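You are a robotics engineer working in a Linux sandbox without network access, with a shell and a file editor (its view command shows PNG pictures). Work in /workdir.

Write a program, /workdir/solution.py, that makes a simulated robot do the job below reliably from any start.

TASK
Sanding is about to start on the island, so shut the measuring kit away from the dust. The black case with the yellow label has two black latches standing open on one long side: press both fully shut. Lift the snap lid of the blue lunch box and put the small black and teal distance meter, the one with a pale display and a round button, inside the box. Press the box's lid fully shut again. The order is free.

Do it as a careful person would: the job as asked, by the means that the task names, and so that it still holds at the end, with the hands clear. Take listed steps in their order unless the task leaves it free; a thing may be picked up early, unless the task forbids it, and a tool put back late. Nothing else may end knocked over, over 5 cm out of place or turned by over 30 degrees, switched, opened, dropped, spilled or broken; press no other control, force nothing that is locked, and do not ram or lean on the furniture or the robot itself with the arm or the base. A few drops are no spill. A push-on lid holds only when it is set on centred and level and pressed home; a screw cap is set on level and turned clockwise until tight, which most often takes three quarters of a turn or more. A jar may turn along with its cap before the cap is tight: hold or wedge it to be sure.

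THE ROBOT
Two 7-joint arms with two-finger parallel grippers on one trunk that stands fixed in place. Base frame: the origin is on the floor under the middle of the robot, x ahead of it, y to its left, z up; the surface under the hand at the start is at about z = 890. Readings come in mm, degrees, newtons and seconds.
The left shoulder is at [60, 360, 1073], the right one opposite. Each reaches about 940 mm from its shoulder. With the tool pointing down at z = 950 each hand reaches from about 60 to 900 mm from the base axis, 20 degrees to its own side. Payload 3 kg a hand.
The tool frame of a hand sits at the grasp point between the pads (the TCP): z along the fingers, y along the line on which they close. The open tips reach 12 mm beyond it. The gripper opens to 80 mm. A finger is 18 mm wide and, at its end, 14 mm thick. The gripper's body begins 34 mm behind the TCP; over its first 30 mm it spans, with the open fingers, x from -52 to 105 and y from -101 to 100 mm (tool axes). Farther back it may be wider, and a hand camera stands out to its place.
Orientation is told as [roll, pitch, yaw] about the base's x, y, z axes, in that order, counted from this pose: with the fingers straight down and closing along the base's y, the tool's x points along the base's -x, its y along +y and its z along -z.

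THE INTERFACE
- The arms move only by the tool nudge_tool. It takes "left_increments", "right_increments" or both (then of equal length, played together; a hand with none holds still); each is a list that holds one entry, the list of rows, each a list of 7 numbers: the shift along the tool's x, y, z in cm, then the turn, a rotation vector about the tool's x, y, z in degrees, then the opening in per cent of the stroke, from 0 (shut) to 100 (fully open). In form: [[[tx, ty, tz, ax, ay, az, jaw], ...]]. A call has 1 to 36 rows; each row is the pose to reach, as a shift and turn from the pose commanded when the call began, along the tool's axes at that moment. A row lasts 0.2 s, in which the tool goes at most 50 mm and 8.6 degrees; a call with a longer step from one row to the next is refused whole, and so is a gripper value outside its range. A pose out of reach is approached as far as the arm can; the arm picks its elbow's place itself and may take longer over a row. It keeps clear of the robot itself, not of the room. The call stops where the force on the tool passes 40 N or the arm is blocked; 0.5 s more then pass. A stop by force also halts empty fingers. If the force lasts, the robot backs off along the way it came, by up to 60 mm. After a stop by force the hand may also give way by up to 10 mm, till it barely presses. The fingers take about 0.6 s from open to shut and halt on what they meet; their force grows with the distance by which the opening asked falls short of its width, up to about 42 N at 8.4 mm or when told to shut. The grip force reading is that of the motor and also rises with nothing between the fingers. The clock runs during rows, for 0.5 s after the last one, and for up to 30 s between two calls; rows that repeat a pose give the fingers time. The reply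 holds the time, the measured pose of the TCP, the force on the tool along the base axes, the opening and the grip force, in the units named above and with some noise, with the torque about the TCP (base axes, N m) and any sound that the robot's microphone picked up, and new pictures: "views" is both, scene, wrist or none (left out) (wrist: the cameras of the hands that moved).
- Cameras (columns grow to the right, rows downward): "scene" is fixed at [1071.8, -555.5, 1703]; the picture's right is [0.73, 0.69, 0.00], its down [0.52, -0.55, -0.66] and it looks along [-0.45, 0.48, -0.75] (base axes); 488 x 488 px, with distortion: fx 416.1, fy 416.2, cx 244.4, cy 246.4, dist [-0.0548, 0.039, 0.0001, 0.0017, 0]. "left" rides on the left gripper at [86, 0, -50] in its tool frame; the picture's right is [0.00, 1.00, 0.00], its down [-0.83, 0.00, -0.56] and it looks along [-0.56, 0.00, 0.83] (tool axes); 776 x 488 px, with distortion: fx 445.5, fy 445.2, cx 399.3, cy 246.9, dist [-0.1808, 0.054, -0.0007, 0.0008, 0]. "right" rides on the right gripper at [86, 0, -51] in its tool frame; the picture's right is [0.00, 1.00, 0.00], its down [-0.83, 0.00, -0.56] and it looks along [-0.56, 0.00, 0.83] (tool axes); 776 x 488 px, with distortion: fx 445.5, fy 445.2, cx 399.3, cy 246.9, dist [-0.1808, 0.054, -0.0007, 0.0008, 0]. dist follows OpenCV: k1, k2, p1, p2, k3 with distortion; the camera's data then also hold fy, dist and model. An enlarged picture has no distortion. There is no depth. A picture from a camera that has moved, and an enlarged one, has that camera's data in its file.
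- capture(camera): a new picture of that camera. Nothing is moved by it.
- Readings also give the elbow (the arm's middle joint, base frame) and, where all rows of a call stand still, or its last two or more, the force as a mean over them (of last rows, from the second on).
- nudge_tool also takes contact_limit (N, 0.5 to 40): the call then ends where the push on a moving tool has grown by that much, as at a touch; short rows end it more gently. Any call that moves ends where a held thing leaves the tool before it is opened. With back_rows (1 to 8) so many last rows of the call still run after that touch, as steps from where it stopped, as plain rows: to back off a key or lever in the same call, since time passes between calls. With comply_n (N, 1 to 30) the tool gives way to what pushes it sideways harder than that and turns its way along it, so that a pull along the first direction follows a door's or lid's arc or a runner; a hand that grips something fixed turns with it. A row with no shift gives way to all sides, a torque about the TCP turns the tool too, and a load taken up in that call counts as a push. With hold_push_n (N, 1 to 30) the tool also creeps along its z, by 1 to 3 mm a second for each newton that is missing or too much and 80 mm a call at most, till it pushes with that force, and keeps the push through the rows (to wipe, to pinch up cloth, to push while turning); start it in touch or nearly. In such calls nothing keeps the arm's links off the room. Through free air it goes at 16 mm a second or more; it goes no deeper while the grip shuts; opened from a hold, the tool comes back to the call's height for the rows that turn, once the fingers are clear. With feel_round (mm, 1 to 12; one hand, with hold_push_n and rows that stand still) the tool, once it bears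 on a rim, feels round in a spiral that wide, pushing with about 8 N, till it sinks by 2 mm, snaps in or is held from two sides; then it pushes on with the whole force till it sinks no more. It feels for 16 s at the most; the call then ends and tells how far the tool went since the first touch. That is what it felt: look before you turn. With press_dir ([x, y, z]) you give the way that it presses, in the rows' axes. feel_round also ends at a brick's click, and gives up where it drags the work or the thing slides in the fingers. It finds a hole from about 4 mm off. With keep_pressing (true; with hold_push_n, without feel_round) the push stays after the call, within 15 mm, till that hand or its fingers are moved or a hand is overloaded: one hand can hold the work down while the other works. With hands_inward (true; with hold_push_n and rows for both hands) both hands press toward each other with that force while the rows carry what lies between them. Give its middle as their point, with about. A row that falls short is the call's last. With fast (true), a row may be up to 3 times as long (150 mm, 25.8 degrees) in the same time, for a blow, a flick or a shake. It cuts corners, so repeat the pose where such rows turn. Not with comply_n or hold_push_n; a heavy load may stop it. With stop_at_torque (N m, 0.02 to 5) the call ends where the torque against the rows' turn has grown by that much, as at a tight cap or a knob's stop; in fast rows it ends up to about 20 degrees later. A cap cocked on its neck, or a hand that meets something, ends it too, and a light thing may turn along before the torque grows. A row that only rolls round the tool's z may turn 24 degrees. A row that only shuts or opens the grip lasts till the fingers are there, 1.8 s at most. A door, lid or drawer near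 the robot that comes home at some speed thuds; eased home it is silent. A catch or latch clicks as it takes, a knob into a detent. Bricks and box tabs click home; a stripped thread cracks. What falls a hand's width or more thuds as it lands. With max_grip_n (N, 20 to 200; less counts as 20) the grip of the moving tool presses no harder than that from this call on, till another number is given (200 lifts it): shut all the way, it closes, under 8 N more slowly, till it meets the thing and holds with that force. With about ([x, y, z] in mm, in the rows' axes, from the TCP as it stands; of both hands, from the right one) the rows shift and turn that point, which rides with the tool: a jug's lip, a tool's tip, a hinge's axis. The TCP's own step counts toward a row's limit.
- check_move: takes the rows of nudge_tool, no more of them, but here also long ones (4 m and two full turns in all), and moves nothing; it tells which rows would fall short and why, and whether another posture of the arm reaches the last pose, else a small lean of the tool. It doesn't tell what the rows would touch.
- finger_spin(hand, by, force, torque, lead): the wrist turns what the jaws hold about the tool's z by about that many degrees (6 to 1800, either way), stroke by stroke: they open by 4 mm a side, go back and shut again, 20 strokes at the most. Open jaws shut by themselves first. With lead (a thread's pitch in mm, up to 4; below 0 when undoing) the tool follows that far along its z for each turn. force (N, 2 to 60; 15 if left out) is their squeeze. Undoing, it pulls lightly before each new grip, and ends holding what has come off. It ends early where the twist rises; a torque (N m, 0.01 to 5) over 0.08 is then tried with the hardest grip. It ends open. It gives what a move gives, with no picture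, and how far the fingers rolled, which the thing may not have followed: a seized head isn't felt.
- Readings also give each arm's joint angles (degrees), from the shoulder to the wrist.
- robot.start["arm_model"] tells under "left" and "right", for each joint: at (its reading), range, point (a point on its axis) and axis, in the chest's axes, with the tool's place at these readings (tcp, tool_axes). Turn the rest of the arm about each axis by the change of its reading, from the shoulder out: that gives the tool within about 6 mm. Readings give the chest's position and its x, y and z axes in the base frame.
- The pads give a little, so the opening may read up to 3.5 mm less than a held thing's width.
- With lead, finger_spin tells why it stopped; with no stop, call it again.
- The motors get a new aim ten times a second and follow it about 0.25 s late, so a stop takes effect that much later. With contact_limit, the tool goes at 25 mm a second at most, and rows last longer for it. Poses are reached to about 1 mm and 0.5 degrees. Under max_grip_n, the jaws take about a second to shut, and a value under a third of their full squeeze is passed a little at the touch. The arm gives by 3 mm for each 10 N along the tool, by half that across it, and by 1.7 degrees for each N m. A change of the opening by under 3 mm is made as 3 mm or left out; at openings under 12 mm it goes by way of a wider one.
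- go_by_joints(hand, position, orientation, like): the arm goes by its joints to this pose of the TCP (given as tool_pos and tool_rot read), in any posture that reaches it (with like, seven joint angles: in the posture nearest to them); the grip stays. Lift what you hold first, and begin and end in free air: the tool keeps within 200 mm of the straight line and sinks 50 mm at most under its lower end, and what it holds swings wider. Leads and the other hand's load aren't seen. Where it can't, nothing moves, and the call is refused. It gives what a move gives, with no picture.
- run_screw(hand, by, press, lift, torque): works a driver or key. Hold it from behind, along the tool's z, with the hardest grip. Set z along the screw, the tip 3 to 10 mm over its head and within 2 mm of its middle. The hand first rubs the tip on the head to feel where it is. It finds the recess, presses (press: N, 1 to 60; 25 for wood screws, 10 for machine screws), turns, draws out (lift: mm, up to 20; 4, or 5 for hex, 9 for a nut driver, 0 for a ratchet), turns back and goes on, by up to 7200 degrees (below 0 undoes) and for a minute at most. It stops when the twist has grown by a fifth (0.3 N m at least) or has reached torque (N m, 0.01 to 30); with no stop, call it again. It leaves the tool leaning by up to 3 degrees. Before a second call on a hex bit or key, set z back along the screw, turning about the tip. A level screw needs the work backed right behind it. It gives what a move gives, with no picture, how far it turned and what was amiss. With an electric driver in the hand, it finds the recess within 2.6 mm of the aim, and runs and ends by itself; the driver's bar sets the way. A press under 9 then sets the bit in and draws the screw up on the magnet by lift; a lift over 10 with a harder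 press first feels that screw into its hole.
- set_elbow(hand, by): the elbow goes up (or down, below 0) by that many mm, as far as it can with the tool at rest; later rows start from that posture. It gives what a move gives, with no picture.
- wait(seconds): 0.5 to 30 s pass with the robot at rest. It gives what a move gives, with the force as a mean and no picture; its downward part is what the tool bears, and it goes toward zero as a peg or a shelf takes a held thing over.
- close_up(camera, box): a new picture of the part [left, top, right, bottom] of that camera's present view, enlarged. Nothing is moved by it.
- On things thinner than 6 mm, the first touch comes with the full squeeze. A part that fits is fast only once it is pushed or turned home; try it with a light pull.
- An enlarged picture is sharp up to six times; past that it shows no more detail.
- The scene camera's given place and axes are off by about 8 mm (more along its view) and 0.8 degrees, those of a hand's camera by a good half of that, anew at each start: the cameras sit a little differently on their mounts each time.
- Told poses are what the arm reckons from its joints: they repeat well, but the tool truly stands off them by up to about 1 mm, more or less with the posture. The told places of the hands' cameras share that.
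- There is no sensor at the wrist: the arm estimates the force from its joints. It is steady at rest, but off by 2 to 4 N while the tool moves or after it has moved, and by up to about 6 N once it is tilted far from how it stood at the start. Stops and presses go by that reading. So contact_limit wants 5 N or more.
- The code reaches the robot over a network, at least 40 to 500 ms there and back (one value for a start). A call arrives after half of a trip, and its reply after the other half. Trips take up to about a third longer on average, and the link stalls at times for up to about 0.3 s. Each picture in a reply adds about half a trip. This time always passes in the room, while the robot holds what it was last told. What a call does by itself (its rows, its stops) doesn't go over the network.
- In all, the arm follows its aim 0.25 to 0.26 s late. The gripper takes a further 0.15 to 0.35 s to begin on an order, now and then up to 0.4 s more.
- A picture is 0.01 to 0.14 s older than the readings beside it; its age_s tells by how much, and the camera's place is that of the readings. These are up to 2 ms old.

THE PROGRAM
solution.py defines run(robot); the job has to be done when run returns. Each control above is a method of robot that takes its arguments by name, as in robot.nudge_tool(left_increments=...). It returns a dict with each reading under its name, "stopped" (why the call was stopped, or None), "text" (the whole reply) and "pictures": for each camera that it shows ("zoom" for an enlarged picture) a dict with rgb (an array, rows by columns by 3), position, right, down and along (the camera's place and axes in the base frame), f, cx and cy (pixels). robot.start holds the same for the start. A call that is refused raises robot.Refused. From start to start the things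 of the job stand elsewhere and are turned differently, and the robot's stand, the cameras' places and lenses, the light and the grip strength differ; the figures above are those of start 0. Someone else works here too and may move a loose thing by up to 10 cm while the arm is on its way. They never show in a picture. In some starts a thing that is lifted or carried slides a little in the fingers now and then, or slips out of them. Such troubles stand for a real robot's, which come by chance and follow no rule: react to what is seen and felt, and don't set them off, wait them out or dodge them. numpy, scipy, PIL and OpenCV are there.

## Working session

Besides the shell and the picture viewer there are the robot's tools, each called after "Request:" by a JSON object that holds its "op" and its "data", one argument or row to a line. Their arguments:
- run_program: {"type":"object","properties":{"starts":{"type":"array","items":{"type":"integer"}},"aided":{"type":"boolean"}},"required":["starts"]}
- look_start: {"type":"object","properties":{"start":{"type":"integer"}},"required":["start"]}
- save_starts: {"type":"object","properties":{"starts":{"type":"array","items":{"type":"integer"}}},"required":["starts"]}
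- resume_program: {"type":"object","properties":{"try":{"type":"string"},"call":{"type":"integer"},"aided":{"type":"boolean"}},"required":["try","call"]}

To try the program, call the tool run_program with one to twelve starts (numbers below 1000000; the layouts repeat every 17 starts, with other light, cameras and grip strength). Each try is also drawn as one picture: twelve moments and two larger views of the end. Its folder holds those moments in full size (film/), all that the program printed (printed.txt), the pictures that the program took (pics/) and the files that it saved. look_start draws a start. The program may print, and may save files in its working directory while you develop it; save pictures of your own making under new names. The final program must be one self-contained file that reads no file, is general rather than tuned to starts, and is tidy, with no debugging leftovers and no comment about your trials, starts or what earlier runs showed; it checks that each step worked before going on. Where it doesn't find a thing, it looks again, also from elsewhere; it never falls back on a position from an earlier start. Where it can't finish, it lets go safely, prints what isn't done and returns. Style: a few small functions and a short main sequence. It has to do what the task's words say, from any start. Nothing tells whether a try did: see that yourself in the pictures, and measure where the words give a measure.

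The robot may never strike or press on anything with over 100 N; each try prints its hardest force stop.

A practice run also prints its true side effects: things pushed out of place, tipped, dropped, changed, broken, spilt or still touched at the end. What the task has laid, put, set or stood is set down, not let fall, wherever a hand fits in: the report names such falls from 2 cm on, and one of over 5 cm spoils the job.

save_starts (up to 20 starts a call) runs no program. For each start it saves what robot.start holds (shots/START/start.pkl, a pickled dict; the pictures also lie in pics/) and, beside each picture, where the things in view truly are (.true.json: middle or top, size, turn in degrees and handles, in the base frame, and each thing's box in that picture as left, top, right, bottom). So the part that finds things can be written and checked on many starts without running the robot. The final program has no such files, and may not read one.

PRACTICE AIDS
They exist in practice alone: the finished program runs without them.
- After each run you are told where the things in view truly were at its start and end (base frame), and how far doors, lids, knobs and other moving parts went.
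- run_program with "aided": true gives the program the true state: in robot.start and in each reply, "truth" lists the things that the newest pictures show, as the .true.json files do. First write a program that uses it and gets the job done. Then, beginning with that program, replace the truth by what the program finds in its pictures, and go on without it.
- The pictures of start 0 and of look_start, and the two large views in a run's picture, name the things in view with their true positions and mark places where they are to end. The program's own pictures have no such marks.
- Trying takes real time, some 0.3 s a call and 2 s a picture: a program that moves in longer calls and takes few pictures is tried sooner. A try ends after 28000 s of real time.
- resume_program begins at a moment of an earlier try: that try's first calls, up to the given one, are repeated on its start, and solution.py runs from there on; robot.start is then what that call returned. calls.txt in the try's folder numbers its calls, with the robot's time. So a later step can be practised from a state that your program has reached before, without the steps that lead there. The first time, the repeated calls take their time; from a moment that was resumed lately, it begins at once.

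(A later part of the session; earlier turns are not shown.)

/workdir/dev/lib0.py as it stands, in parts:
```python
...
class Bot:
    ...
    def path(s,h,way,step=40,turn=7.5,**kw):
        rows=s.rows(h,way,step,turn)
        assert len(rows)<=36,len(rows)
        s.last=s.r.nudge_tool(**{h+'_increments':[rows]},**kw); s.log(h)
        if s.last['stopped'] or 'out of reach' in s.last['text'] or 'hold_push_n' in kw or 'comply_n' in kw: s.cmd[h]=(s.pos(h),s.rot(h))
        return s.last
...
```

Request:
{"op": "run_program", "data": {
  "starts": [315,316,317,318,319,320,321,322]
}}

```text
start 315: the program ran to its end; ended at 225 s after 80 calls; force stops 0; side effects: none; picture: runs/034_start315/film.png
truly, at the start (base frame, mm): laser case left latch middle [673.0, 221.0, 942.0], turned to 70.0 degrees (shut 0.0, open 70.0); laser case right latch middle [673.0, 59.0, 942.0], turned to 70.0 degrees (shut 0.0, open 70.0); lunch box lid middle [785.0, -268.0, 957.0], turned to -0.0 degrees (shut 0.0, open 105.0); distance meter middle [547.0, 106.0, 906.0], turned -13.0 degrees; lunch box middle [788.0, -267.0, 911.0], turned -80.0 degrees; distance meter measure button middle [576.0, 99.0, 926.0], slid to -0.0 (shut 0.0, open 4.0)
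truly, at the end (base frame, mm): laser case left latch middle [693.0, 221.0, 956.0], turned to 0.0 degrees (shut 0.0, open 70.0); laser case right latch middle [693.0, 59.0, 956.0], turned to 0.1 degrees (shut 0.0, open 70.0); lunch box lid middle [787.0, -268.0, 957.0], turned to -0.0 degrees (shut 0.0, open 105.0); distance meter middle [786.0, -268.0, 910.0], turned 100.0 degrees; lunch box middle [790.0, -268.0, 911.0], turned -81.0 degrees
truly, parts that move: laser case left latch turns from 0 (shut) to 70 (open) degrees: 70 at the start, 0 to 70 on the way, 0 at the end; laser case right latch turns from 0 (shut) to 70 (open) degrees: 70 at the start, 0.1 to 70 on the way, 0.1 at the end; lunch box lid turns from 0 (shut) to 105 (open) degrees: -0 at the start, -0 to 105 on the way, -0 at the end; distance meter measure button slides from 0 (shut) to 4 (open) mm: -0 at the start, -0 to -0 on the way, -0 at the end; laser case lid turns from 0 (shut) to 105 (open) degrees: -0 at the start, -0 to -0 on the way, -0 at the end; third gable blank hole mark slides from 0 (shut) to 9 (open) mm: 0 at the start, 0 to 0 on the way, 0 at the end; second gable blank hole mark slides from 0 (shut) to 9 (open) mm: 0 at the start, 0 to 0 on the way, 0 at the end; first gable blank hole mark slides from 0 (shut) to 9 (open) mm: 0 at the start, 0 to 0 on the way, 0 at the end

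start 316: the program ran to its end; ended at 261 s after 88 calls; force stops 0; side effects: none; picture: runs/034_start316/film.png
truly, at the start (base frame, mm): laser case left latch middle [723.0, 171.0, 942.0], turned to 70.0 degrees (shut 0.0, open 70.0); laser case right latch middle [723.0, 9.0, 942.0], turned to 70.0 degrees (shut 0.0, open 70.0); lunch box lid middle [790.0, -341.0, 957.0], turned to -0.0 degrees (shut 0.0, open 105.0); distance meter middle [638.0, -96.0, 906.0], turned -160.0 degrees; lunch box middle [792.0, -340.0, 911.0], turned -65.0 degrees; laser case lid middle [850.0, 90.0, 986.0], turned to -0.0 degrees (shut 0.0, open 105.0); distance meter measure button middle [610.0, -106.0, 926.0], slid to -0.0 (shut 0.0, open 4.0); laser case middle [836.0, 90.0, 922.0], turned -90.0 degrees
truly, at the end (base frame, mm): laser case left latch middle [743.0, 171.0, 956.0], turned to 0.0 degrees (shut 0.0, open 70.0); laser case right latch middle [743.0, 9.0, 956.0], turned to 0.1 degrees (shut 0.0, open 70.0); lunch box lid middle [726.0, -329.0, 957.0], turned to -0.0 degrees (shut 0.0, open 105.0); lunch box middle [729.0, -328.0, 911.0], turned -64.0 degrees
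truly, parts that move: laser case left latch turns from 0 (shut) to 70 (open) degrees: 70 at the start, 0 to 70 on the way, 0 at the end; laser case right latch turns from 0 (shut) to 70 (open) degrees: 70 at the start, 0.1 to 70 on the way, 0.1 at the end; lunch box lid turns from 0 (shut) to 105 (open) degrees: -0 at the start, -0 to 105 on the way, -0 at the end; laser case lid turns from 0 (shut) to 105 (open) degrees: -0 at the start, -0 to -0 on the way, -0 at the end; distance meter measure button slides from 0 (shut) to 4 (open) mm: -0 at the start, -0 to -0 on the way, -0 at the end; third gable blank hole mark slides from 0 (shut) to 9 (open) mm: 0 at the start, 0 to 0 on the way, 0 at the end; first island cupboard left door turns from 0 (shut) to 88 (open) degrees: 0 at the start, 0 to 0 on the way, 0 at the end; yellow tape measure hook slides from 0 (shut) to 75 (open) mm: -0 at the start, -0 to -0 on the way, -0 at the end

start 317: the program ran to its end; ended at 216 s after 93 calls; force stops 0; side effects: none; picture: runs/034_start317/film.png
truly, at the start (base frame, mm): laser case left latch middle [673.0, 221.0, 942.0], turned to 70.0 degrees (shut 0.0, open 70.0); laser case right latch middle [673.0, 59.0, 942.0], turned to 70.0 degrees (shut 0.0, open 70.0); lunch box lid middle [769.0, -118.0, 957.0], turned to -0.0 degrees (shut 0.0, open 105.0); distance meter middle [730.0, -282.0, 906.0], turned -167.0 degrees; lunch box middle [772.0, -118.0, 911.0], turned -93.0 degrees; distance meter measure button middle [701.0, -289.0, 926.0], slid to -0.0 (shut 0.0, open 4.0); laser case lid middle [800.0, 140.0, 986.0], turned to -0.0 degrees (shut 0.0, open 105.0); laser case middle [786.0, 140.0, 922.0], turned -90.0 degrees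; cup hinge middle [803.0, -532.0, 902.0], turned 174.0 degrees
truly, at the end (base frame, mm): laser case left latch middle [693.0, 221.0, 956.0], turned to 0.0 degrees (shut 0.0, open 70.0); laser case right latch middle [693.0, 59.0, 956.0], turned to 0.1 degrees (shut 0.0, open 70.0); lunch box lid middle [766.0, -118.0, 957.0], turned to -0.0 degrees (shut 0.0, open 105.0); lunch box middle [769.0, -118.0, 911.0], turned -93.0 degrees
truly, parts that move: laser case left latch turns from 0 (shut) to 70 (open) degrees: 70 at the start, 0 to 70 on the way, 0 at the end; laser case right latch turns from 0 (shut) to 70 (open) degrees: 70 at the start, 0.1 to 70 on the way, 0.1 at the end; lunch box lid turns from 0 (shut) to 105 (open) degrees: -0 at the start, -0 to 105 on the way, -0 at the end; distance meter measure button slides from 0 (shut) to 4 (open) mm: -0 at the start, -0 to -0 on the way, -0 at the end; laser case lid turns from 0 (shut) to 105 (open) degrees: -0 at the start, -0 to -0 on the way, -0 at the end; third gable blank hole mark slides from 0 (shut) to 9 (open) mm: 0 at the start, 0 to 0 on the way, 0 at the end; yellow tape measure hook slides from 0 (shut) to 75 (open) mm: -0 at the start, -0 to -0 on the way, -0 at the end; second gable blank hole mark slides from 0 (shut) to 9 (open) mm: 0 at the start, 0 to 0 on the way, 0 at the end

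start 318: the program ran to its end; ended at 238 s after 91 calls; force stops 0; side effects: none; picture: runs/034_start318/film.png
truly, at the start (base frame, mm): laser case left latch middle [673.0, 221.0, 942.0], turned to 70.0 degrees (shut 0.0, open 70.0); laser case right latch middle [673.0, 59.0, 942.0], turned to 70.0 degrees (shut 0.0, open 70.0); lunch box lid middle [754.0, -284.0, 957.0], turned to -0.0 degrees (shut 0.0, open 105.0); distance meter middle [560.0, -74.0, 906.0], turned -96.0 degrees; lunch box middle [756.0, -286.0, 911.0], turned -142.0 degrees; distance meter measure button middle [557.0, -104.0, 926.0], slid to -0.0 (shut 0.0, open 4.0)
truly, at the end (base frame, mm): laser case left latch middle [693.0, 221.0, 956.0], turned to 0.0 degrees (shut 0.0, open 70.0); laser case right latch middle [693.0, 59.0, 956.0], turned to 0.1 degrees (shut 0.0, open 70.0); lunch box lid middle [752.0, -282.0, 957.0], turned to -0.0 degrees (shut 0.0, open 105.0); lunch box middle [753.0, -284.0, 911.0], turned -142.0 degrees
truly, parts that move: laser case left latch turns from 0 (shut) to 70 (open) degrees: 70 at the start, 0 to 70 on the way, 0 at the end; laser case right latch turns from 0 (shut) to 70 (open) degrees: 70 at the start, 0.1 to 70 on the way, 0.1 at the end; lunch box lid turns from 0 (shut) to 105 (open) degrees: -0 at the start, -0 to 105 on the way, -0 at the end; distance meter measure button slides from 0 (shut) to 4 (open) mm: -0 at the start, -0 to -0 on the way, -0 at the end; laser case lid turns from 0 (shut) to 105 (open) degrees: -0 at the start, -0 to -0 on the way, -0 at the end; third gable blank hole mark slides from 0 (shut) to 9 (open) mm: 0 at the start, 0 to 0 on the way, 0 at the end; yellow tape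 measure hook slides from 0 (shut) to 75 (open) mm: -0 at the start, -0 to -0 on the way, -0 at the end; first island cupboard left door turns from 0 (shut) to 88 (open) degrees: 0 at the start, 0 to 0 on the way, 0 at the end

start 319: the program ran to its end; ended at 185 s after 78 calls; force stops 0; side effects: none; picture: runs/034_start319/film.png
truly, at the start (base frame, mm): laser case left latch middle [673.0, 221.0, 942.0], turned to 70.0 degrees (shut 0.0, open 70.0); laser case right latch middle [673.0, 59.0, 942.0], turned to 70.0 degrees (shut 0.0, open 70.0); lunch box lid middle [774.0, -297.0, 957.0], turned to -0.0 degrees (shut 0.0, open 105.0); distance meter middle [594.0, -53.0, 906.0], turned -68.0 degrees; lunch box middle [775.0, -299.0, 911.0], turned -150.0 degrees; distance meter measure button middle [605.0, -81.0, 926.0], slid to -0.0 (shut 0.0, open 4.0); laser case lid middle [800.0, 140.0, 986.0], turned to -0.0 degrees (shut 0.0, open 105.0); laser case middle [786.0, 140.0, 922.0], turned -90.0 degrees
truly, at the end (base frame, mm): laser case left latch middle [693.0, 221.0, 956.0], turned to 0.0 degrees (shut 0.0, open 70.0); laser case right latch middle [693.0, 59.0, 956.0], turned to 0.1 degrees (shut 0.0, open 70.0); lunch box lid middle [773.0, -294.0, 957.0], turned to -0.0 degrees (shut 0.0, open 105.0); lunch box middle [775.0, -296.0, 911.0], turned -151.0 degrees
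truly, parts that move: laser case left latch turns from 0 (shut) to 70 (open) degrees: 70 at the start, 0 to 70 on the way, 0 at the end; laser case right latch turns from 0 (shut) to 70 (open) degrees: 70 at the start, 0.1 to 70 on the way, 0.1 at the end; lunch box lid turns from 0 (shut) to 105 (open) degrees: -0 at the start, -0 to 105 on the way, -0 at the end; distance meter measure button slides from 0 (shut) to 4 (open) mm: -0 at the start, -0 to -0 on the way, -0 at the end; laser case lid turns from 0 (shut) to 105 (open) degrees: -0 at the start, -0 to -0 on the way, -0 at the end; third gable blank hole mark slides from 0 (shut) to 9 (open) mm: 0 at the start, 0 to 0 on the way, 0 at the end; yellow tape measure hook slides from 0 (shut) to 75 (open) mm: -0 at the start, -0 to -0 on the way, -0 at the end; first island cupboard left door turns from 0 (shut) to 88 (open) degrees: 0 at the start, 0 to 0 on the way, 0 at the end

start 320: the program ran to its end; ended at 232 s after 92 calls; force stops 0; side effects: none; picture: runs/034_start320/film.png
truly, at the start (base frame, mm): laser case left latch middle [673.0, 221.0, 942.0], turned to 70.0 degrees (shut 0.0, open 70.0); laser case right latch middle [673.0, 59.0, 942.0], turned to 70.0 degrees (shut 0.0, open 70.0); lunch box lid middle [788.0, -394.0, 957.0], turned to -0.0 degrees (shut 0.0, open 105.0); distance meter middle [758.0, -112.0, 906.0], turned 52.0 degrees; lunch box middle [788.0, -391.0, 911.0], turned -5.0 degrees
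truly, at the end (base frame, mm): laser case left latch middle [693.0, 221.0, 956.0], turned to 0.0 degrees (shut 0.0, open 70.0); laser case right latch middle [693.0, 59.0, 956.0], turned to 0.1 degrees (shut 0.0, open 70.0); lunch box lid middle [788.0, -392.0, 957.0], turned to -0.0 degrees (shut 0.0, open 105.0); lunch box middle [789.0, -390.0, 911.0], turned -4.0 degrees
truly, parts that move: laser case left latch turns from 0 (shut) to 70 (open) degrees: 70 at the start, 0 to 70 on the way, 0 at the end; laser case right latch turns from 0 (shut) to 70 (open) degrees: 70 at the start, 0.1 to 70 on the way, 0.1 at the end; lunch box lid turns from 0 (shut) to 105 (open) degrees: -0 at the start, -0 to 105 on the way, -0 at the end; laser case lid turns from 0 (shut) to 105 (open) degrees: -0 at the start, -0 to -0 on the way, -0 at the end; distance meter measure button slides from 0 (shut) to 4 (open) mm: -0 at the start, -0 to -0 on the way, -0 at the end; third gable blank hole mark slides from 0 (shut) to 9 (open) mm: 0 at the start, 0 to 0 on the way, 0 at the end; yellow tape measure hook slides from 0 (shut) to 75 (open) mm: -0 at the start, -0 to -0 on the way, -0 at the end; second gable blank hole mark slides from 0 (shut) to 9 (open) mm: 0 at the start, 0 to 0 on the way, 0 at the end

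start 321: the program ran to its end; ended at 281 s after 110 calls; force stops 0; side effects: none; picture: runs/034_start321/film.png
truly, at the start (base frame, mm): laser case left latch middle [673.0, 171.0, 942.0], turned to 70.0 degrees (shut 0.0, open 70.0); laser case right latch middle [673.0, 9.0, 942.0], turned to 70.0 degrees (shut 0.0, open 70.0); lunch box lid middle [640.0, -332.0, 957.0], turned to -0.0 degrees (shut 0.0, open 105.0); distance meter middle [707.0, -126.0, 906.0], turned 46.0 degrees; lunch box middle [639.0, -330.0, 911.0], turned 23.0 degrees
truly, at the end (base frame, mm): laser case left latch middle [693.0, 171.0, 956.0], turned to 0.0 degrees (shut 0.0, open 70.0); laser case right latch middle [693.0, 9.0, 956.0], turned to 0.1 degrees (shut 0.0, open 70.0); lunch box lid middle [639.0, -336.0, 957.0], turned to -0.0 degrees (shut 0.0, open 105.0); lunch box middle [638.0, -333.0, 911.0], turned 24.0 degrees
truly, parts that move: laser case left latch turns from 0 (shut) to 70 (open) degrees: 70 at the start, 0 to 70 on the way, 0 at the end; laser case right latch turns from 0 (shut) to 70 (open) degrees: 70 at the start, 0.1 to 70 on the way, 0.1 at the end; lunch box lid turns from 0 (shut) to 105 (open) degrees: -0 at the start, -0 to 105 on the way, -0 at the end; laser case lid turns from 0 (shut) to 105 (open) degrees: -0 at the start, -0 to -0 on the way, -0 at the end; distance meter measure button slides from 0 (shut) to 4 (open) mm: -0 at the start, -0 to -0 on the way, -0 at the end; third gable blank hole mark slides from 0 (shut) to 9 (open) mm: 0 at the start, 0 to 0 on the way, 0 at the end; second gable blank hole mark slides from 0 (shut) to 9 (open) mm: 0 at the start, 0 to 0 on the way, 0 at the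 end; first gable blank hole mark slides from 0 (shut) to 9 (open) mm: 0 at the start, 0 to 0 on the way, 0 at the end

start 322: the program ran to its end; ended at 202 s after 78 calls; force stops 0; side effects: none; picture: runs/034_start322/film.png
truly, at the start (base frame, mm): laser case left latch middle [673.0, 171.0, 942.0], turned to 70.0 degrees (shut 0.0, open 70.0); laser case right latch middle [673.0, 9.0, 942.0], turned to 70.0 degrees (shut 0.0, open 70.0); lunch box lid middle [664.0, -397.0, 957.0], turned to -0.0 degrees (shut 0.0, open 105.0); distance meter middle [664.0, -194.0, 906.0], turned -56.0 degrees; lunch box middle [665.0, -399.0, 911.0], turned -156.0 degrees; laser case lid middle [800.0, 90.0, 986.0], turned to -0.0 degrees (shut 0.0, open 105.0); laser case middle [786.0, 90.0, 922.0], turned -90.0 degrees; distance meter measure button middle [681.0, -219.0, 926.0], slid to -0.0 (shut 0.0, open 4.0)
truly, at the end (base frame, mm): laser case left latch middle [693.0, 171.0, 956.0], turned to 0.0 degrees (shut 0.0, open 70.0); laser case right latch middle [693.0, 9.0, 956.0], turned to 0.1 degrees (shut 0.0, open 70.0); lunch box lid middle [661.0, -396.0, 957.0], turned to -0.0 degrees (shut 0.0, open 105.0); lunch box middle [663.0, -399.0, 911.0], turned -158.0 degrees
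truly, parts that move: laser case left latch turns from 0 (shut) to 70 (open) degrees: 70 at the start, 0 to 70 on the way, 0 at the end; laser case right latch turns from 0 (shut) to 70 (open) degrees: 70 at the start, 0.1 to 70 on the way, 0.1 at the end; lunch box lid turns from 0 (shut) to 105 (open) degrees: -0 at the start, -0 to 105 on the way, -0 at the end; laser case lid turns from 0 (shut) to 105 (open) degrees: -0 at the start, -0 to -0 on the way, -0 at the end; distance meter measure button slides from 0 (shut) to 4 (open) mm: -0 at the start, -0 to -0 on the way, -0 at the end; third gable blank hole mark slides from 0 (shut) to 9 (open) mm: 0 at the start, 0 to 0 on the way, 0 at the end; first island cupboard left door turns from 0 (shut) to 88 (open) degrees: 0 at the start, 0 to 0 on the way, 0 at the end; second gable blank hole mark slides from 0 (shut) to 9 (open) mm: 0 at the start, 0 to 0 on the way, 0 at the end
```

```bash
cd /workdir && for d in runs/033_*; do echo "$d: printed=[$(cat $d/printed.txt 2>/dev/null)] pics=$(ls $d/pics/*.png | wc -l)"; done; ls runs/033_start306 runs/033_start306/pics runs/033_start306/film; cat runs/033_start306/calls.txt | cut -c1-170 | head -90
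```

```text
runs/033_start306: printed=[] pics=22
runs/033_start307: printed=[] pics=32
runs/033_start308: printed=[] pics=22
runs/033_start309: printed=[] pics=22
runs/033_start310: printed=[] pics=31
runs/033_start311: printed=[] pics=25
runs/033_start312: printed=[] pics=23
runs/033_start313: printed=[] pics=22
runs/033_start314: printed=[] pics=28
runs/033_start306:
calls.txt
film
film.png
pics
printed.txt
solution.py

runs/033_start306/film:
00_0s.png
01_13s.png
02_30s.png
03_49s.png
04_61s.png
05_78s.png
06_91s.png
07_112s.png
08_129s.png
09_152s.png
10_181s.png
11_193s.png

runs/033_start306/pics:
000_left.json
000_left.png
000_right.json
000_right.png
000_scene.json
000_scene.png
002_left.json
002_left.png
007_right.json
007_right.png
010_right.json
010_right.png
014_right.json
014_right.png
016_right.json
016_right.png
027_right.json
027_right.png
030_right.json
030_right.png
034_right.json
034_right.png
036_right.json
036_right.png
051_right.json
051_right.png
054_right.json
054_right.png
057_right.json
057_right.png
064_right.json
064_right.png
073_right.json
073_right.png
077_left.json
077_left.png
079_left.json
079_left.png
089_left.json
089_left.png
091_left.json
091_left.png
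101_left.json
101_left.png
1 4.7 s nudge_tool
2 5.5 s nudge_tool
3 9.0 s nudge_tool
4 12.7 s nudge_tool
5 13.5 s nudge_tool
6 18.6 s nudge_tool
7 19.4 s nudge_tool
8 22.8 s nudge_tool
9 24.5 s nudge_tool
10 25.2 s nudge_tool
11 29.2 s nudge_tool
12 29.9 s nudge_tool
13 32.0 s nudge_tool
14 33.0 s nudge_tool
15 40.7 s nudge_tool
16 42.5 s nudge_tool
17 43.5 s nudge_tool
18 44.8 s nudge_tool
19 49.0 s nudge_tool
20 49.7 s nudge_tool
21 54.5 s nudge_tool
22 55.2 s nudge_tool
23 58.6 s nudge_tool
24 61.1 s nudge_tool
25 61.9 s nudge_tool
26 65.1 s nudge_tool
27 65.8 s nudge_tool
28 68.1 s nudge_tool
29 69.7 s nudge_tool
30 73.5 s nudge_tool
31 74.2 s nudge_tool
32 76.4 s nudge_tool
33 78.5 s nudge_tool
34 79.7 s nudge_tool
35 81.2 s nudge_tool
36 82.2 s nudge_tool
37 84.9 s nudge_tool
38 85.7 s nudge_tool
39 91.0 s nudge_tool
40 91.8 s nudge_tool
41 97.1 s nudge_tool
42 97.9 s nudge_tool
43 100.5 s nudge_tool
44 106.3 s nudge_tool
45 109.5 s nudge_tool
46 112.4 s nudge_tool
47 113.2 s nudge_tool
48 118.0 s nudge_tool
49 120.8 s nudge_tool
50 124.6 s nudge_tool
51 125.5 s nudge_tool
52 126.9 s nudge_tool
53 129.2 s nudge_tool
54 130.0 s nudge_tool
55 135.3 s nudge_tool
56 138.5 s nudge_tool
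57 139.2 s nudge_tool
58 141.9 s nudge_tool
59 142.7 s nudge_tool
60 144.6 s nudge_tool
61 151.6 s nudge_tool
62 156.5 s nudge_tool
63 157.7 s nudge_tool
64 158.9 s nudge_tool
65 160.4 s nudge_tool
66 163.6 s nudge_tool
67 164.3 s nudge_tool
68 167.0 s nudge_tool
69 167.8 s nudge_tool
70 169.5 s nudge_tool
71 176.5 s nudge_tool
72 181.4 s nudge_tool
73 182.6 s nudge_tool
74 183.8 s nudge_tool
75 185.1 s nudge_tool
76 188.3 s nudge_tool
77 189.0 s nudge_tool
78 192.7 s nudge_tool
```

```bash
cd /workdir && cat > dev/sheet.py <<'EOF'
import sys, glob, cv2, numpy as np, os
out = sys.argv[1]; dirs = sorted(sum((glob.glob('runs/'+p) for p in sys.argv[2:]), []))
tiles = []
for d in dirs:
    pics = sorted(glob.glob(d + '/pics/*_right.png'))
    im = cv2.imread(pics[-4]); im = cv2.resize(im, (388, 244), interpolation=cv2.INTER_AREA)
    cv2.putText(im, d.split('start')[1] + ' ' + os.path.basename(pics[-4])[:3], (4, 18), 0, 0.6, (0, 0, 255), 2)
    tiles.append(im)
    txt = open(d + '/printed.txt').read().strip()
    if txt: print(d, txt)
while len(tiles) % 4: tiles.append(np.zeros_like(tiles[0]))
cv2.imwrite(out, np.vstack([np.hstack(tiles[i:i+4]) for i in range(0, len(tiles), 4)]))
EOF
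python dev/sheet.py /tmp/sheet1.png '033_*' '034_*'; for d in runs/033_* runs/034_*; do cmp -s $d/solution.py solution.py || echo differs $d; done
```

```text
(no output)
```

View /tmp/sheet1.png

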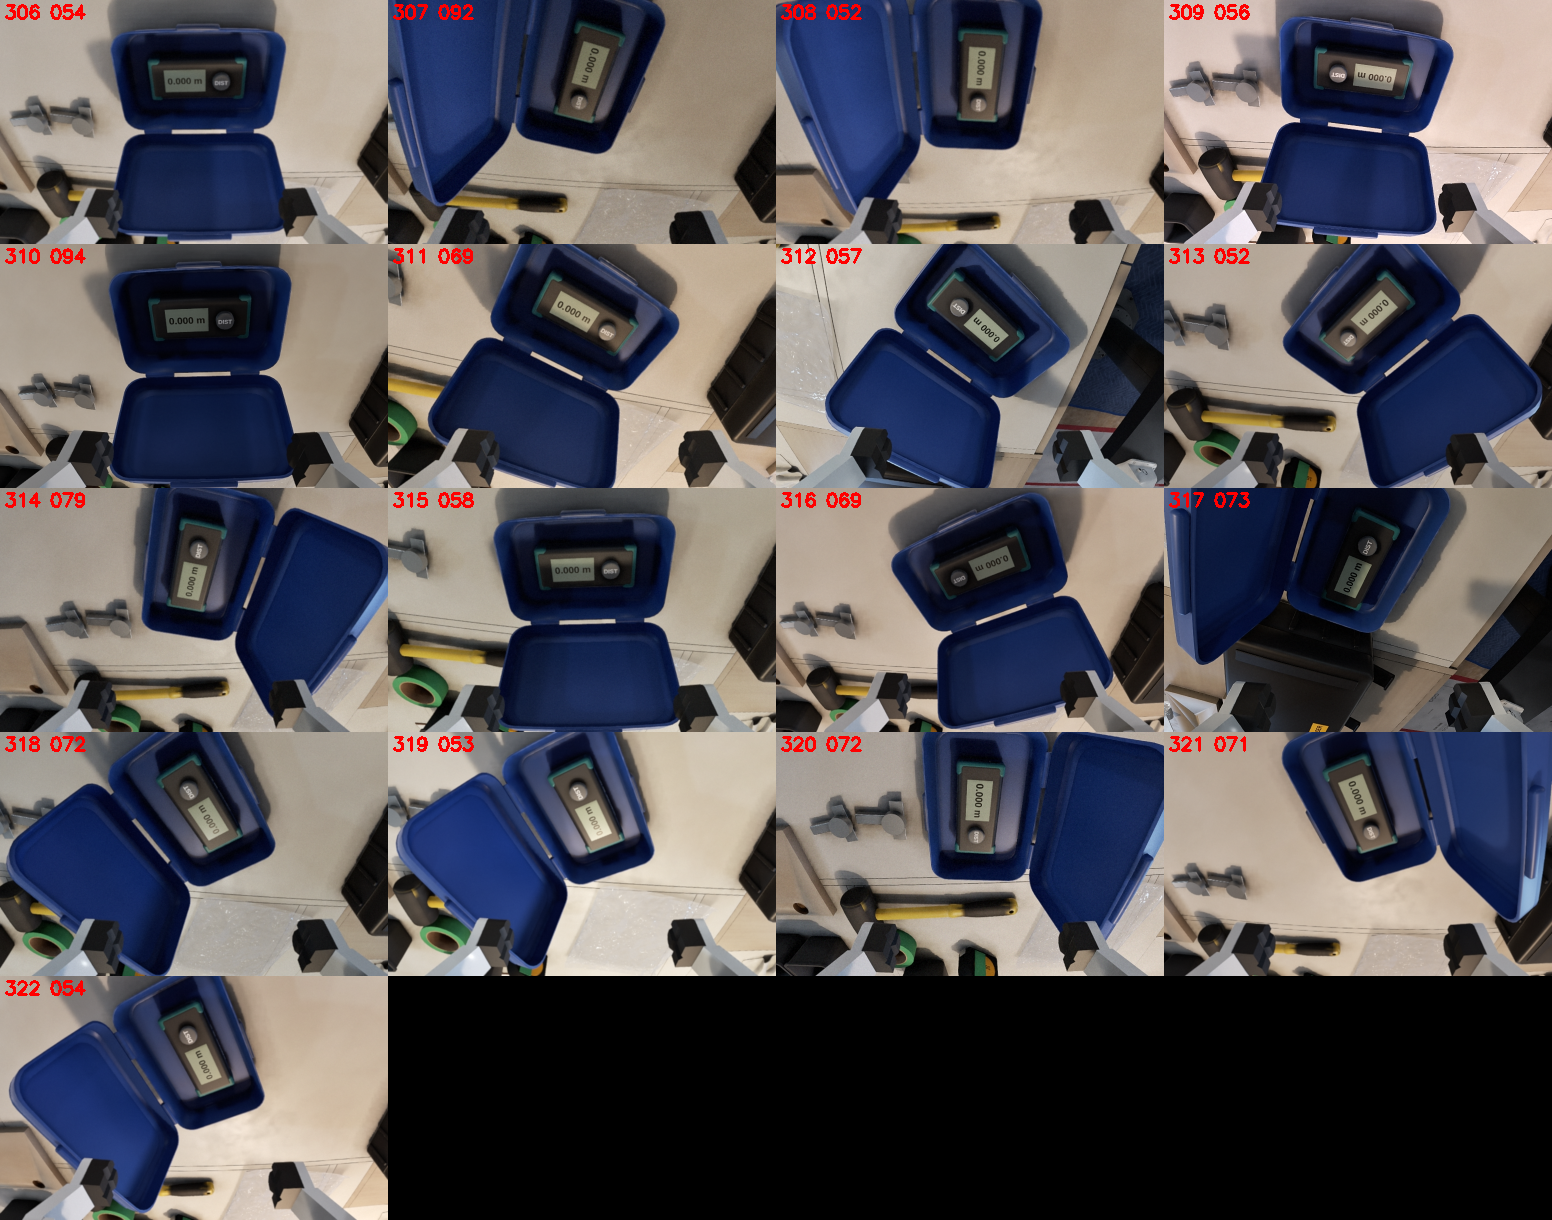

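```bash
cd /workdir && cat > dev/strip.py <<'EOF'
import sys, glob, cv2, numpy as np, os
out = sys.argv[1]; tiles = []
for d in sys.argv[2:]:
    pics = sorted(glob.glob(d + '/pics/*_right.png'))
    for p in pics:
        im = cv2.resize(cv2.imread(p), (258, 162), interpolation=cv2.INTER_AREA)
        cv2.putText(im, d.split('start')[1] + ' ' + os.path.basename(p)[:3], (4, 16), 0, 0.5, (0, 0, 255), 2)
        tiles.append(im)
    while len(tiles) % 6: tiles.append(np.zeros_like(tiles[0]))
cv2.imwrite(out, np.vstack([np.hstack(tiles[i:i+6]) for i in range(0, len(tiles), 6)]))
EOF
python dev/strip.py /tmp/s1.png runs/034_start316 runs/033_start307; python dev/strip.py /tmp/s2.png runs/033_start310 runs/033_start314;  python dev/strip.py /tmp/s3.png runs/034_start321 runs/034_start317
```

```text
(no output)
```

View /tmp/s1.png

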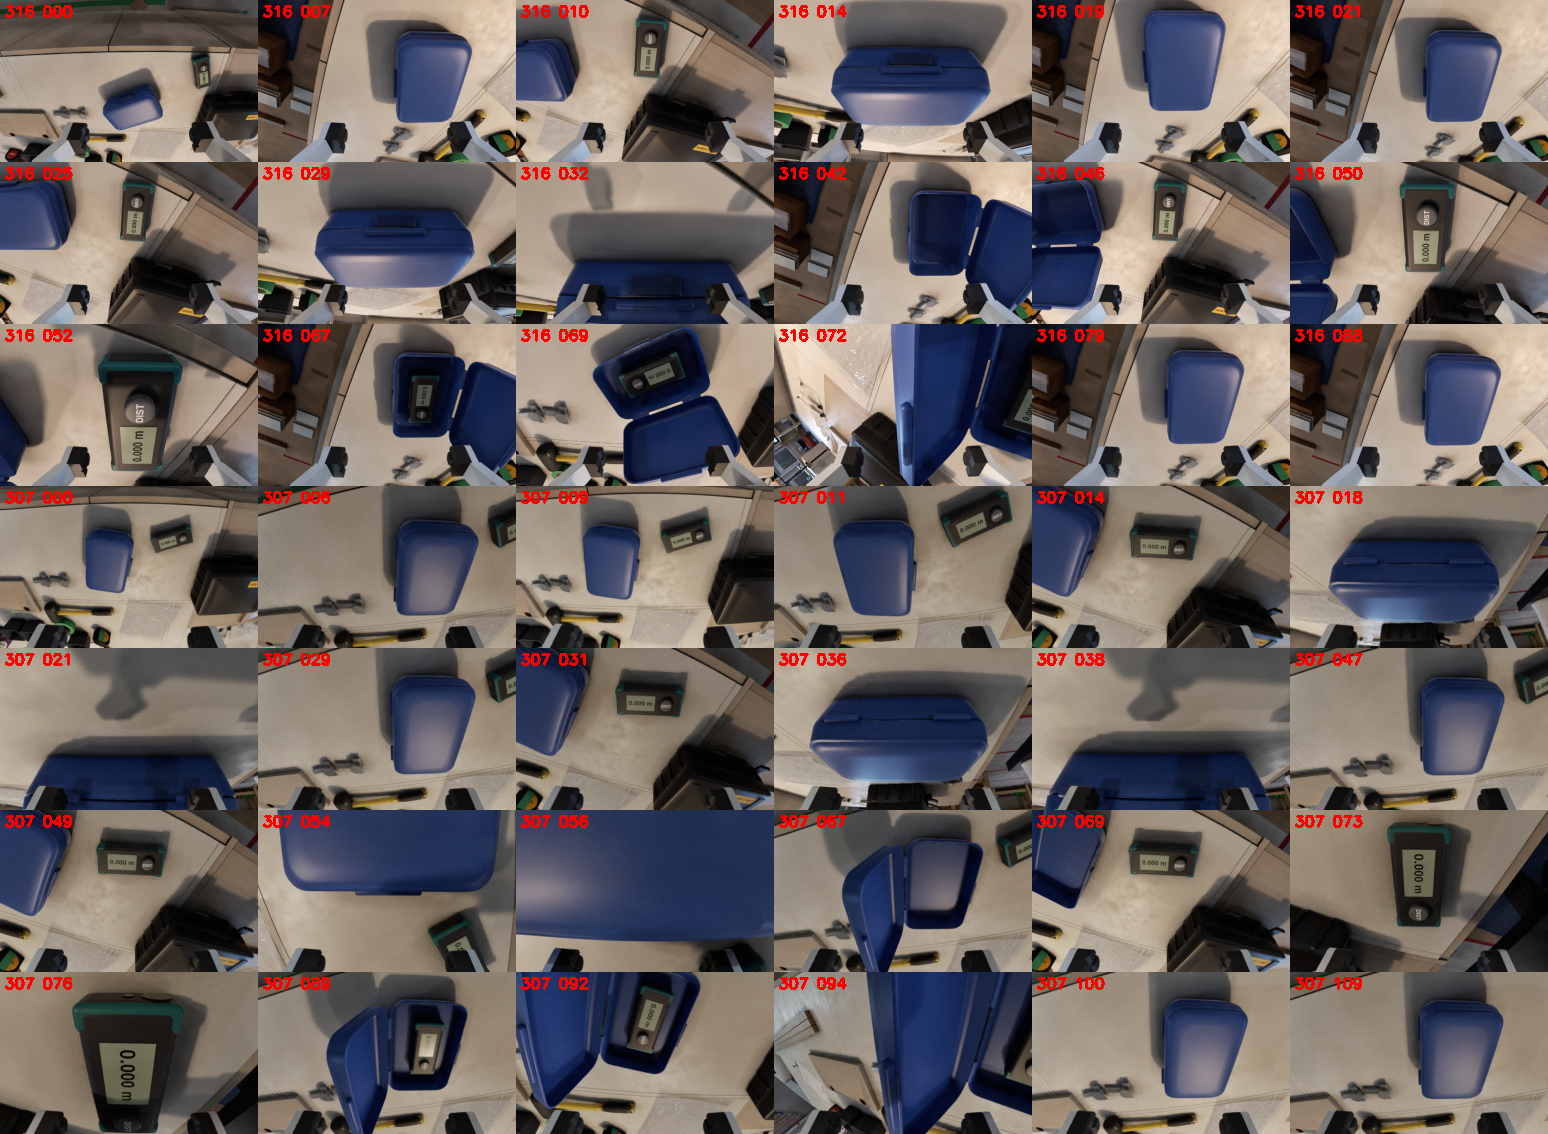

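View /tmp/s2.png

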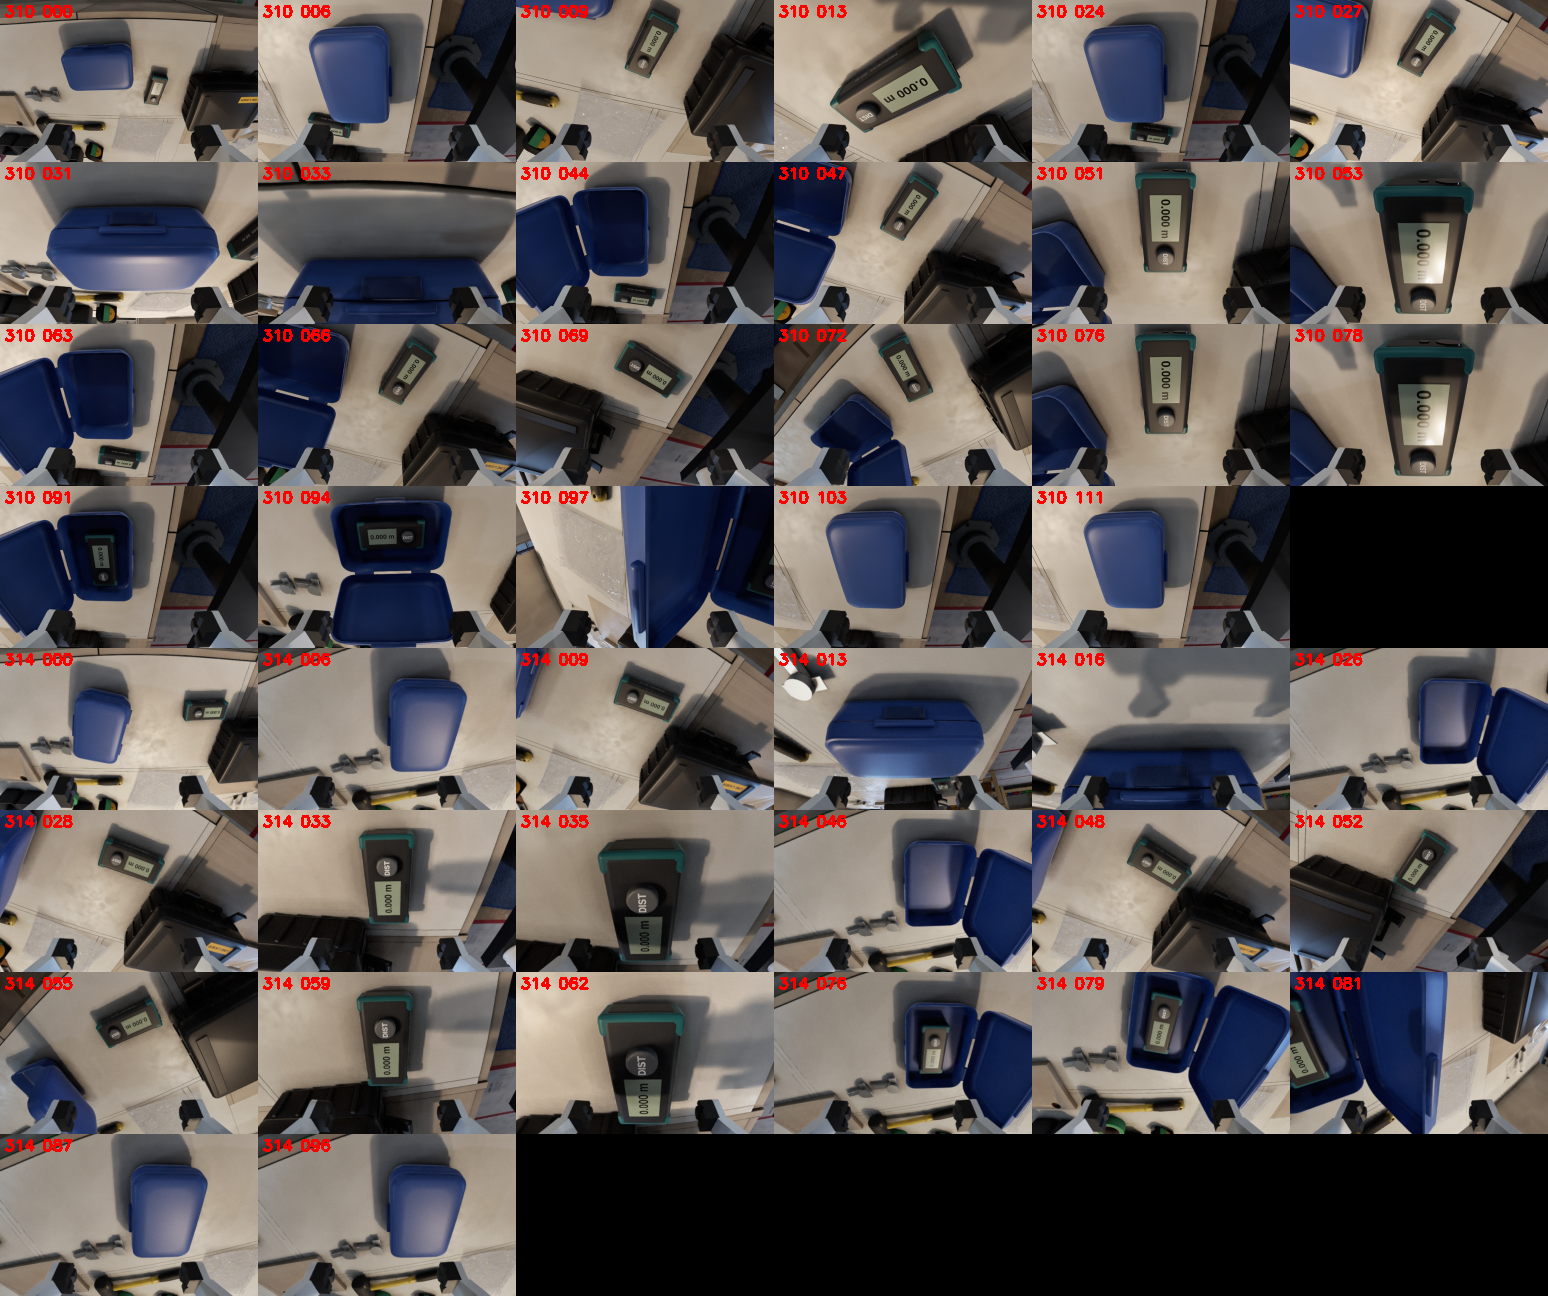

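View /tmp/s3.png

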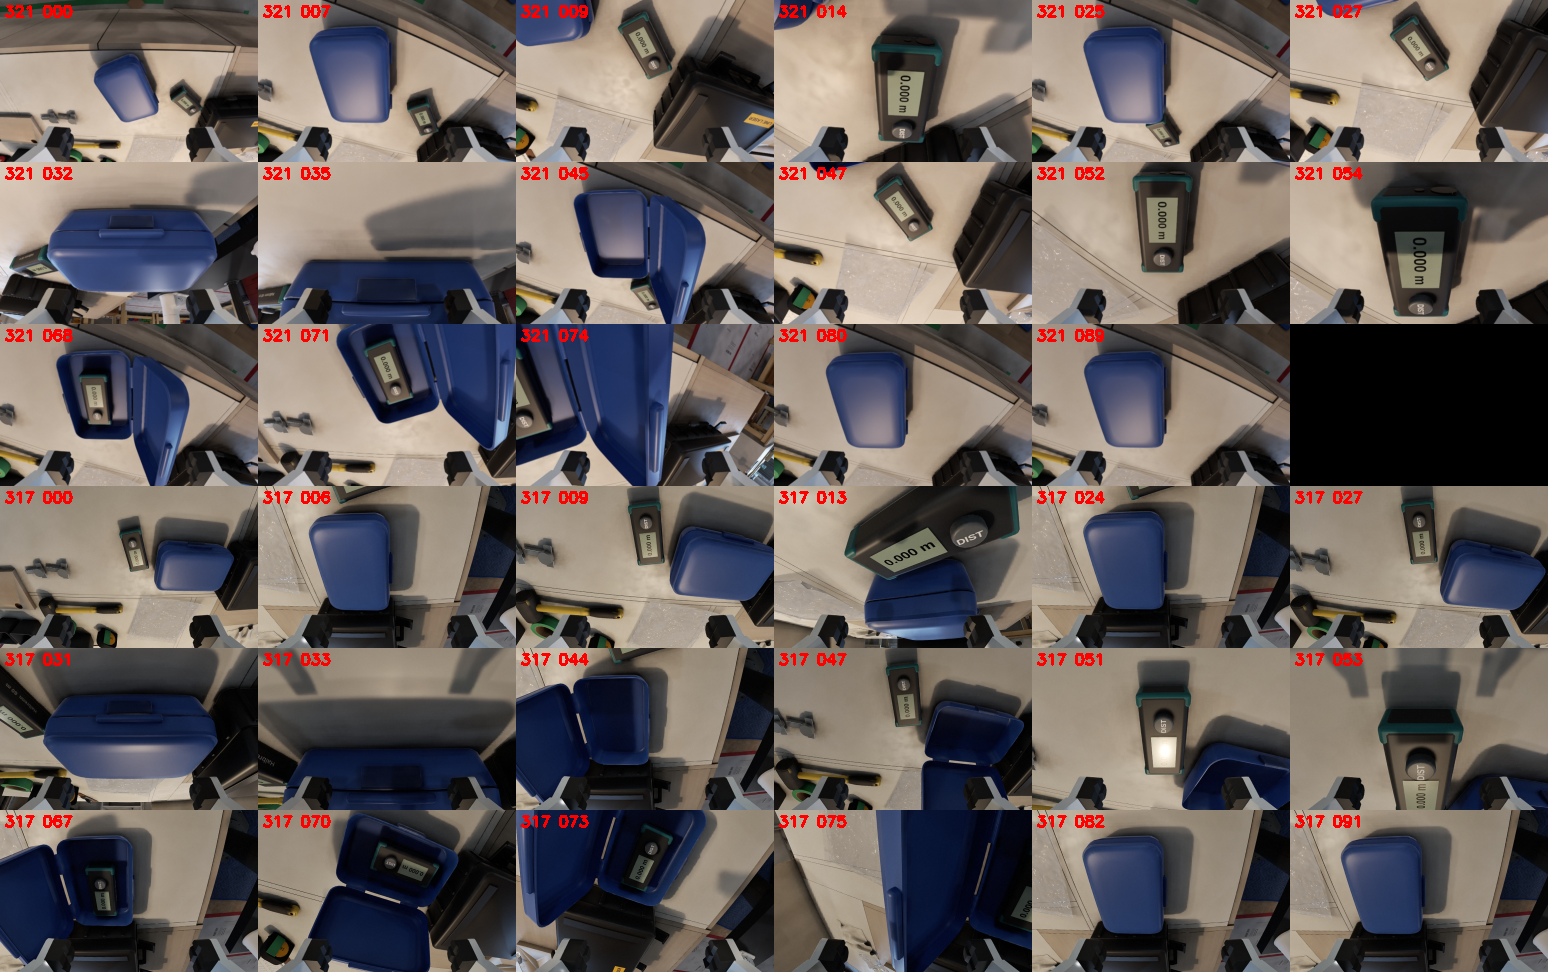

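```bash
cd /workdir && cat dev/sv.py | head -60; cat dev/overlay.py | head -80; cat runs/033_start307/pics/006_right.json; ls runs | wc -l; ls runs/032_start217/pics | head -12
```

```text
from data import *
# sv.py cols width run/num ...
cols,w=int(sys.argv[1]),int(sys.argv[2]); ims=[]
for a in sys.argv[3:]:
    run,nums=a.split('/'); D={x['name'][-3:]:x for x in dumps('runs/'+run)}
    for n in nums.split(','):
        x=D['%03d'%int(n)]; v=view(x); t=x['truth']; items=[]
        if 'box' in t: items.append((S.box_shape(t.get('lid',0)),P6(t['box']),(255,0,0)))
        if 'meter' in t: items.append((S.meter_shape(True)[:2],P6(t['meter'],t.get('meter_z',906)-890),(255,255,0)))
        if 'case' in t: items.append((S.case_shape(0)+[(0,0,[S.swung(S.LATCH_TIP,-70,p)]) for p in S.LATCH_PIVOTS],P6(t['case']),(0,255,0)))
        ims.append(draw(x,v,items))
sheet(ims,cols,w)


# ======== dev overlay
import pickle, time
LOG=[]; TRUTH={}; DUMP=[0]
def log(*a):
    LOG.append(' '.join(str(np.round(x,1).tolist()) if isinstance(x,(np.ndarray,np.floating,float)) else str(x) for x in a)); open('log.txt','w').write('\n'.join(LOG)+'\n')
def note(r):
    for t in r.get('truth',[]): TRUTH[t['name']]=t
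def P6(t,z=0): return np.array([t[0],t[1],TABLE+z,0,0,t[2]])
def true_places():
    T=TRUTH; out={}
    if 'lunch box' in T: t=T['lunch box']; out['box']=np.array([*t['centre'][:2],wrap(t['yaw']+90)])
    if 'lunch box lid' in T: out['lid']=T['lunch box lid']['now']
    if 'distance meter' in T: t=T['distance meter']; out['meter']=np.array([*t['centre'][:2],t['yaw']]); out['meter_z']=t['centre'][2]; out['meter_tilt']=t['tilt']
    for n,s in(('laser case left latch',1),('laser case right latch',-1)):
        if n in T:
            t=T[n]; a=-np.array(t['axis']); yaw=np.degrees(np.arctan2(a[1],a[0]))-90
            out['case']=np.r_[(np.array(t['pivot'])-s*81*a)[:2],yaw]; out['latch%d'%s]=t['now']
    return out
_play=Arm.play
def play(self,poses,**kw):
    _play(self,poses,**kw); L=self.reply; note(L)
    heard=[l for l in L['text'].split('\n') if 'heard' in l or 'reach' in l or 'left the' in l]
    log('t',L['clock'],self.side[0],'n',len(poses),'aim',poses[-1],'err',(self.pose-poses[-1])[:3],'F',self.reading('wrist_force'),'w',self.reading('gripper_width'),self.reading('finger_force'),'J7',self.reading('joint angles')[6],{k:v for k,v in kw.items() if k!='press_dir'} or '',(L['stopped'] or '')[:110],heard or '')
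Arm.play=play
_view=Arm.view
TAG=['']
def view(self):
    v=_view(self); DUMP[0]+=1; note(self.reply)
    p=dict(self.reply['pictures'][self.side]); p['rgb']=cv2.imencode('.png',np.ascontiguousarray(p['rgb'][...,::-1]).astype(np.uint8))[1]
    pickle.dump(dict(picture=p,pose=self.pose,width=self.reading('gripper_width'),load=self.load,truth=true_places(),side=self.side,tag=TAG[0],errors=list(self.mount_errors),pad=PAD_CORNER),open('v%03d.pkl'%DUMP[0],'wb'))
    log('   view',DUMP[0],TAG[0],{k:np.round(x,1).tolist() for k,x in true_places().items()})
    return v
Arm.view=view
def _err(thing):
    k={'lunch box':'box','distance meter':'meter','case':'case'}[thing.name]; t=true_places().get(k)
    if t is None or thing.place is None: return ''
    return np.r_[to_own(P6(t),thing.place[:3])[:2],wrap(thing.place[5]-t[2])]
FITS=[]
_fit=Thing.fit
def fit(self,*a):
    r=_fit(self,*a); FITS.append(r); return r
Thing.fit=fit
def _seeing(name):
    f=getattr(Thing,name)
    def g(self,view):
        FITS.clear(); ok=f(self,view); best=sorted(FITS,key=lambda r:-r[0])[:4]
        log('   *',name,'v%d'%DUMP[0],self.name,ok,self.place if self.place is not None else None,self.state,'ERR',_err(self),[(round(float(r[0]),1),round(float(r[1]),2),r[3] if self.shape is not meter_shape else "/".join(str(int(a)) for a in (r[2][2]-TABLE,*r[2][3:5]))) for r in best]); return ok
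    setattr(Thing,name,g)
_seeing('spot'); _seeing('confirm')
def _traced(name):
    f=globals()[name]
    def g(*a,**k):
        old=TAG[0]; TAG[0]=(old+'/' if name in('find','close_in') else '')+name
        if name not in('find','close_in'): log('>>',name,[np.round(x,1).tolist() if isinstance(x,np.ndarray) else x.name for x in a if isinstance(x,(np.ndarray,Thing))])
        try: r=f(*a,**k)
        finally: TAG[0]=old
        if name!='find' and r is not None and not(name=='close_in' and r): log('<<',name,r)
        return r
    globals()[name]=g
for _n in('find','close_in','slide','lift_lid','put_meter_in','shut_lid','press_latch','return_box'): _traced(_n)
_ls=latch_share
def latch_share(*a):
    r=_ls(*a); log('   * latch_share',round(float(r),2)); return r
_stays=Thing.stays
def stays(self,view):
    ok=_stays(self,view); log('   * stays v%d'%DUMP[0],self.name,ok,'ERR',_err(self),round(float(Match([view],self.shape(self.state),self.place,BLURS[0]).quality(self.place)),2)); return ok
Thing.stays=stays
{"position": [506.0, -372.5, 1185.4], "right": [0.1769, 0.9843, 0.0007], "down": [0.8153, -0.147, 0.5601], "along": [0.5515, -0.0984, -0.8284], "f": 445.5, "cx": 399.3, "cy": 246.9, "fy": 445.2, "dist": [-0.1808, 0.054, -0.0007, 0.0008, 0], "model": "radial", "age_s": 0.054}113
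000_left.json
000_left.png
000_right.json
000_right.png
000_scene.json
000_scene.png
003_left.json
003_left.png
007_right.json
007_right.png
009_right.json
009_right.png
```

```bash
cd /workdir && python - <<'EOF'
import cv2, numpy as np, glob, os
d='runs/033_start307/pics/'
ims=[cv2.imread(d+n+'_right.png') for n in ('006','011','029','047')]
cv2.imwrite('/tmp/a.png', np.vstack([np.hstack(ims[:2]),np.hstack(ims[2:])]))
tiles=[]
for p in sorted(glob.glob('runs/034_start321/pics/*_left.png')):
    im=cv2.resize(cv2.imread(p),(388,244),interpolation=cv2.INTER_AREA); cv2.putText(im,os.path.basename(p)[:3],(4,18),0,0.6,(0,0,255),2); tiles.append(im)
while len(tiles)%4: tiles.append(np.zeros_like(tiles[0]))
cv2.imwrite('/tmp/b.png', np.vstack([np.hstack(tiles[i:i+4]) for i in range(0,len(tiles),4)]))
EOF
tail -50 runs/034_start321/calls.txt | tr '\n' ';' | sed 's/ nudge_tool//g'
```

```text
61 159.8 s;62 162.9 s;63 166.9 s;64 167.9 s;65 169.6 s;66 172.4 s;67 173.5 s;68 176.6 s;69 180.0 s;70 181.1 s;71 184.1 s;72 185.2 s;73 188.2 s;74 189.2 s;75 191.6 s;76 192.7 s;77 195.5 s;78 196.6 s;79 200.5 s;80 201.5 s;81 203.6 s;82 210.9 s;83 216.2 s;84 217.7 s;85 219.2 s;86 220.9 s;87 224.5 s;88 225.6 s;89 228.3 s;90 229.4 s;91 232.9 s;92 233.9 s;93 238.4 s;94 239.4 s;95 241.7 s;96 248.9 s;97 254.2 s;98 255.7 s;99 256.9 s;100 258.1 s;101 259.2 s;102 260.6 s;103 262.3 s;104 265.8 s;105 266.8 s;106 269.8 s;107 270.8 s;108 274.1 s;109 275.2 s;110 280.6 s;
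```

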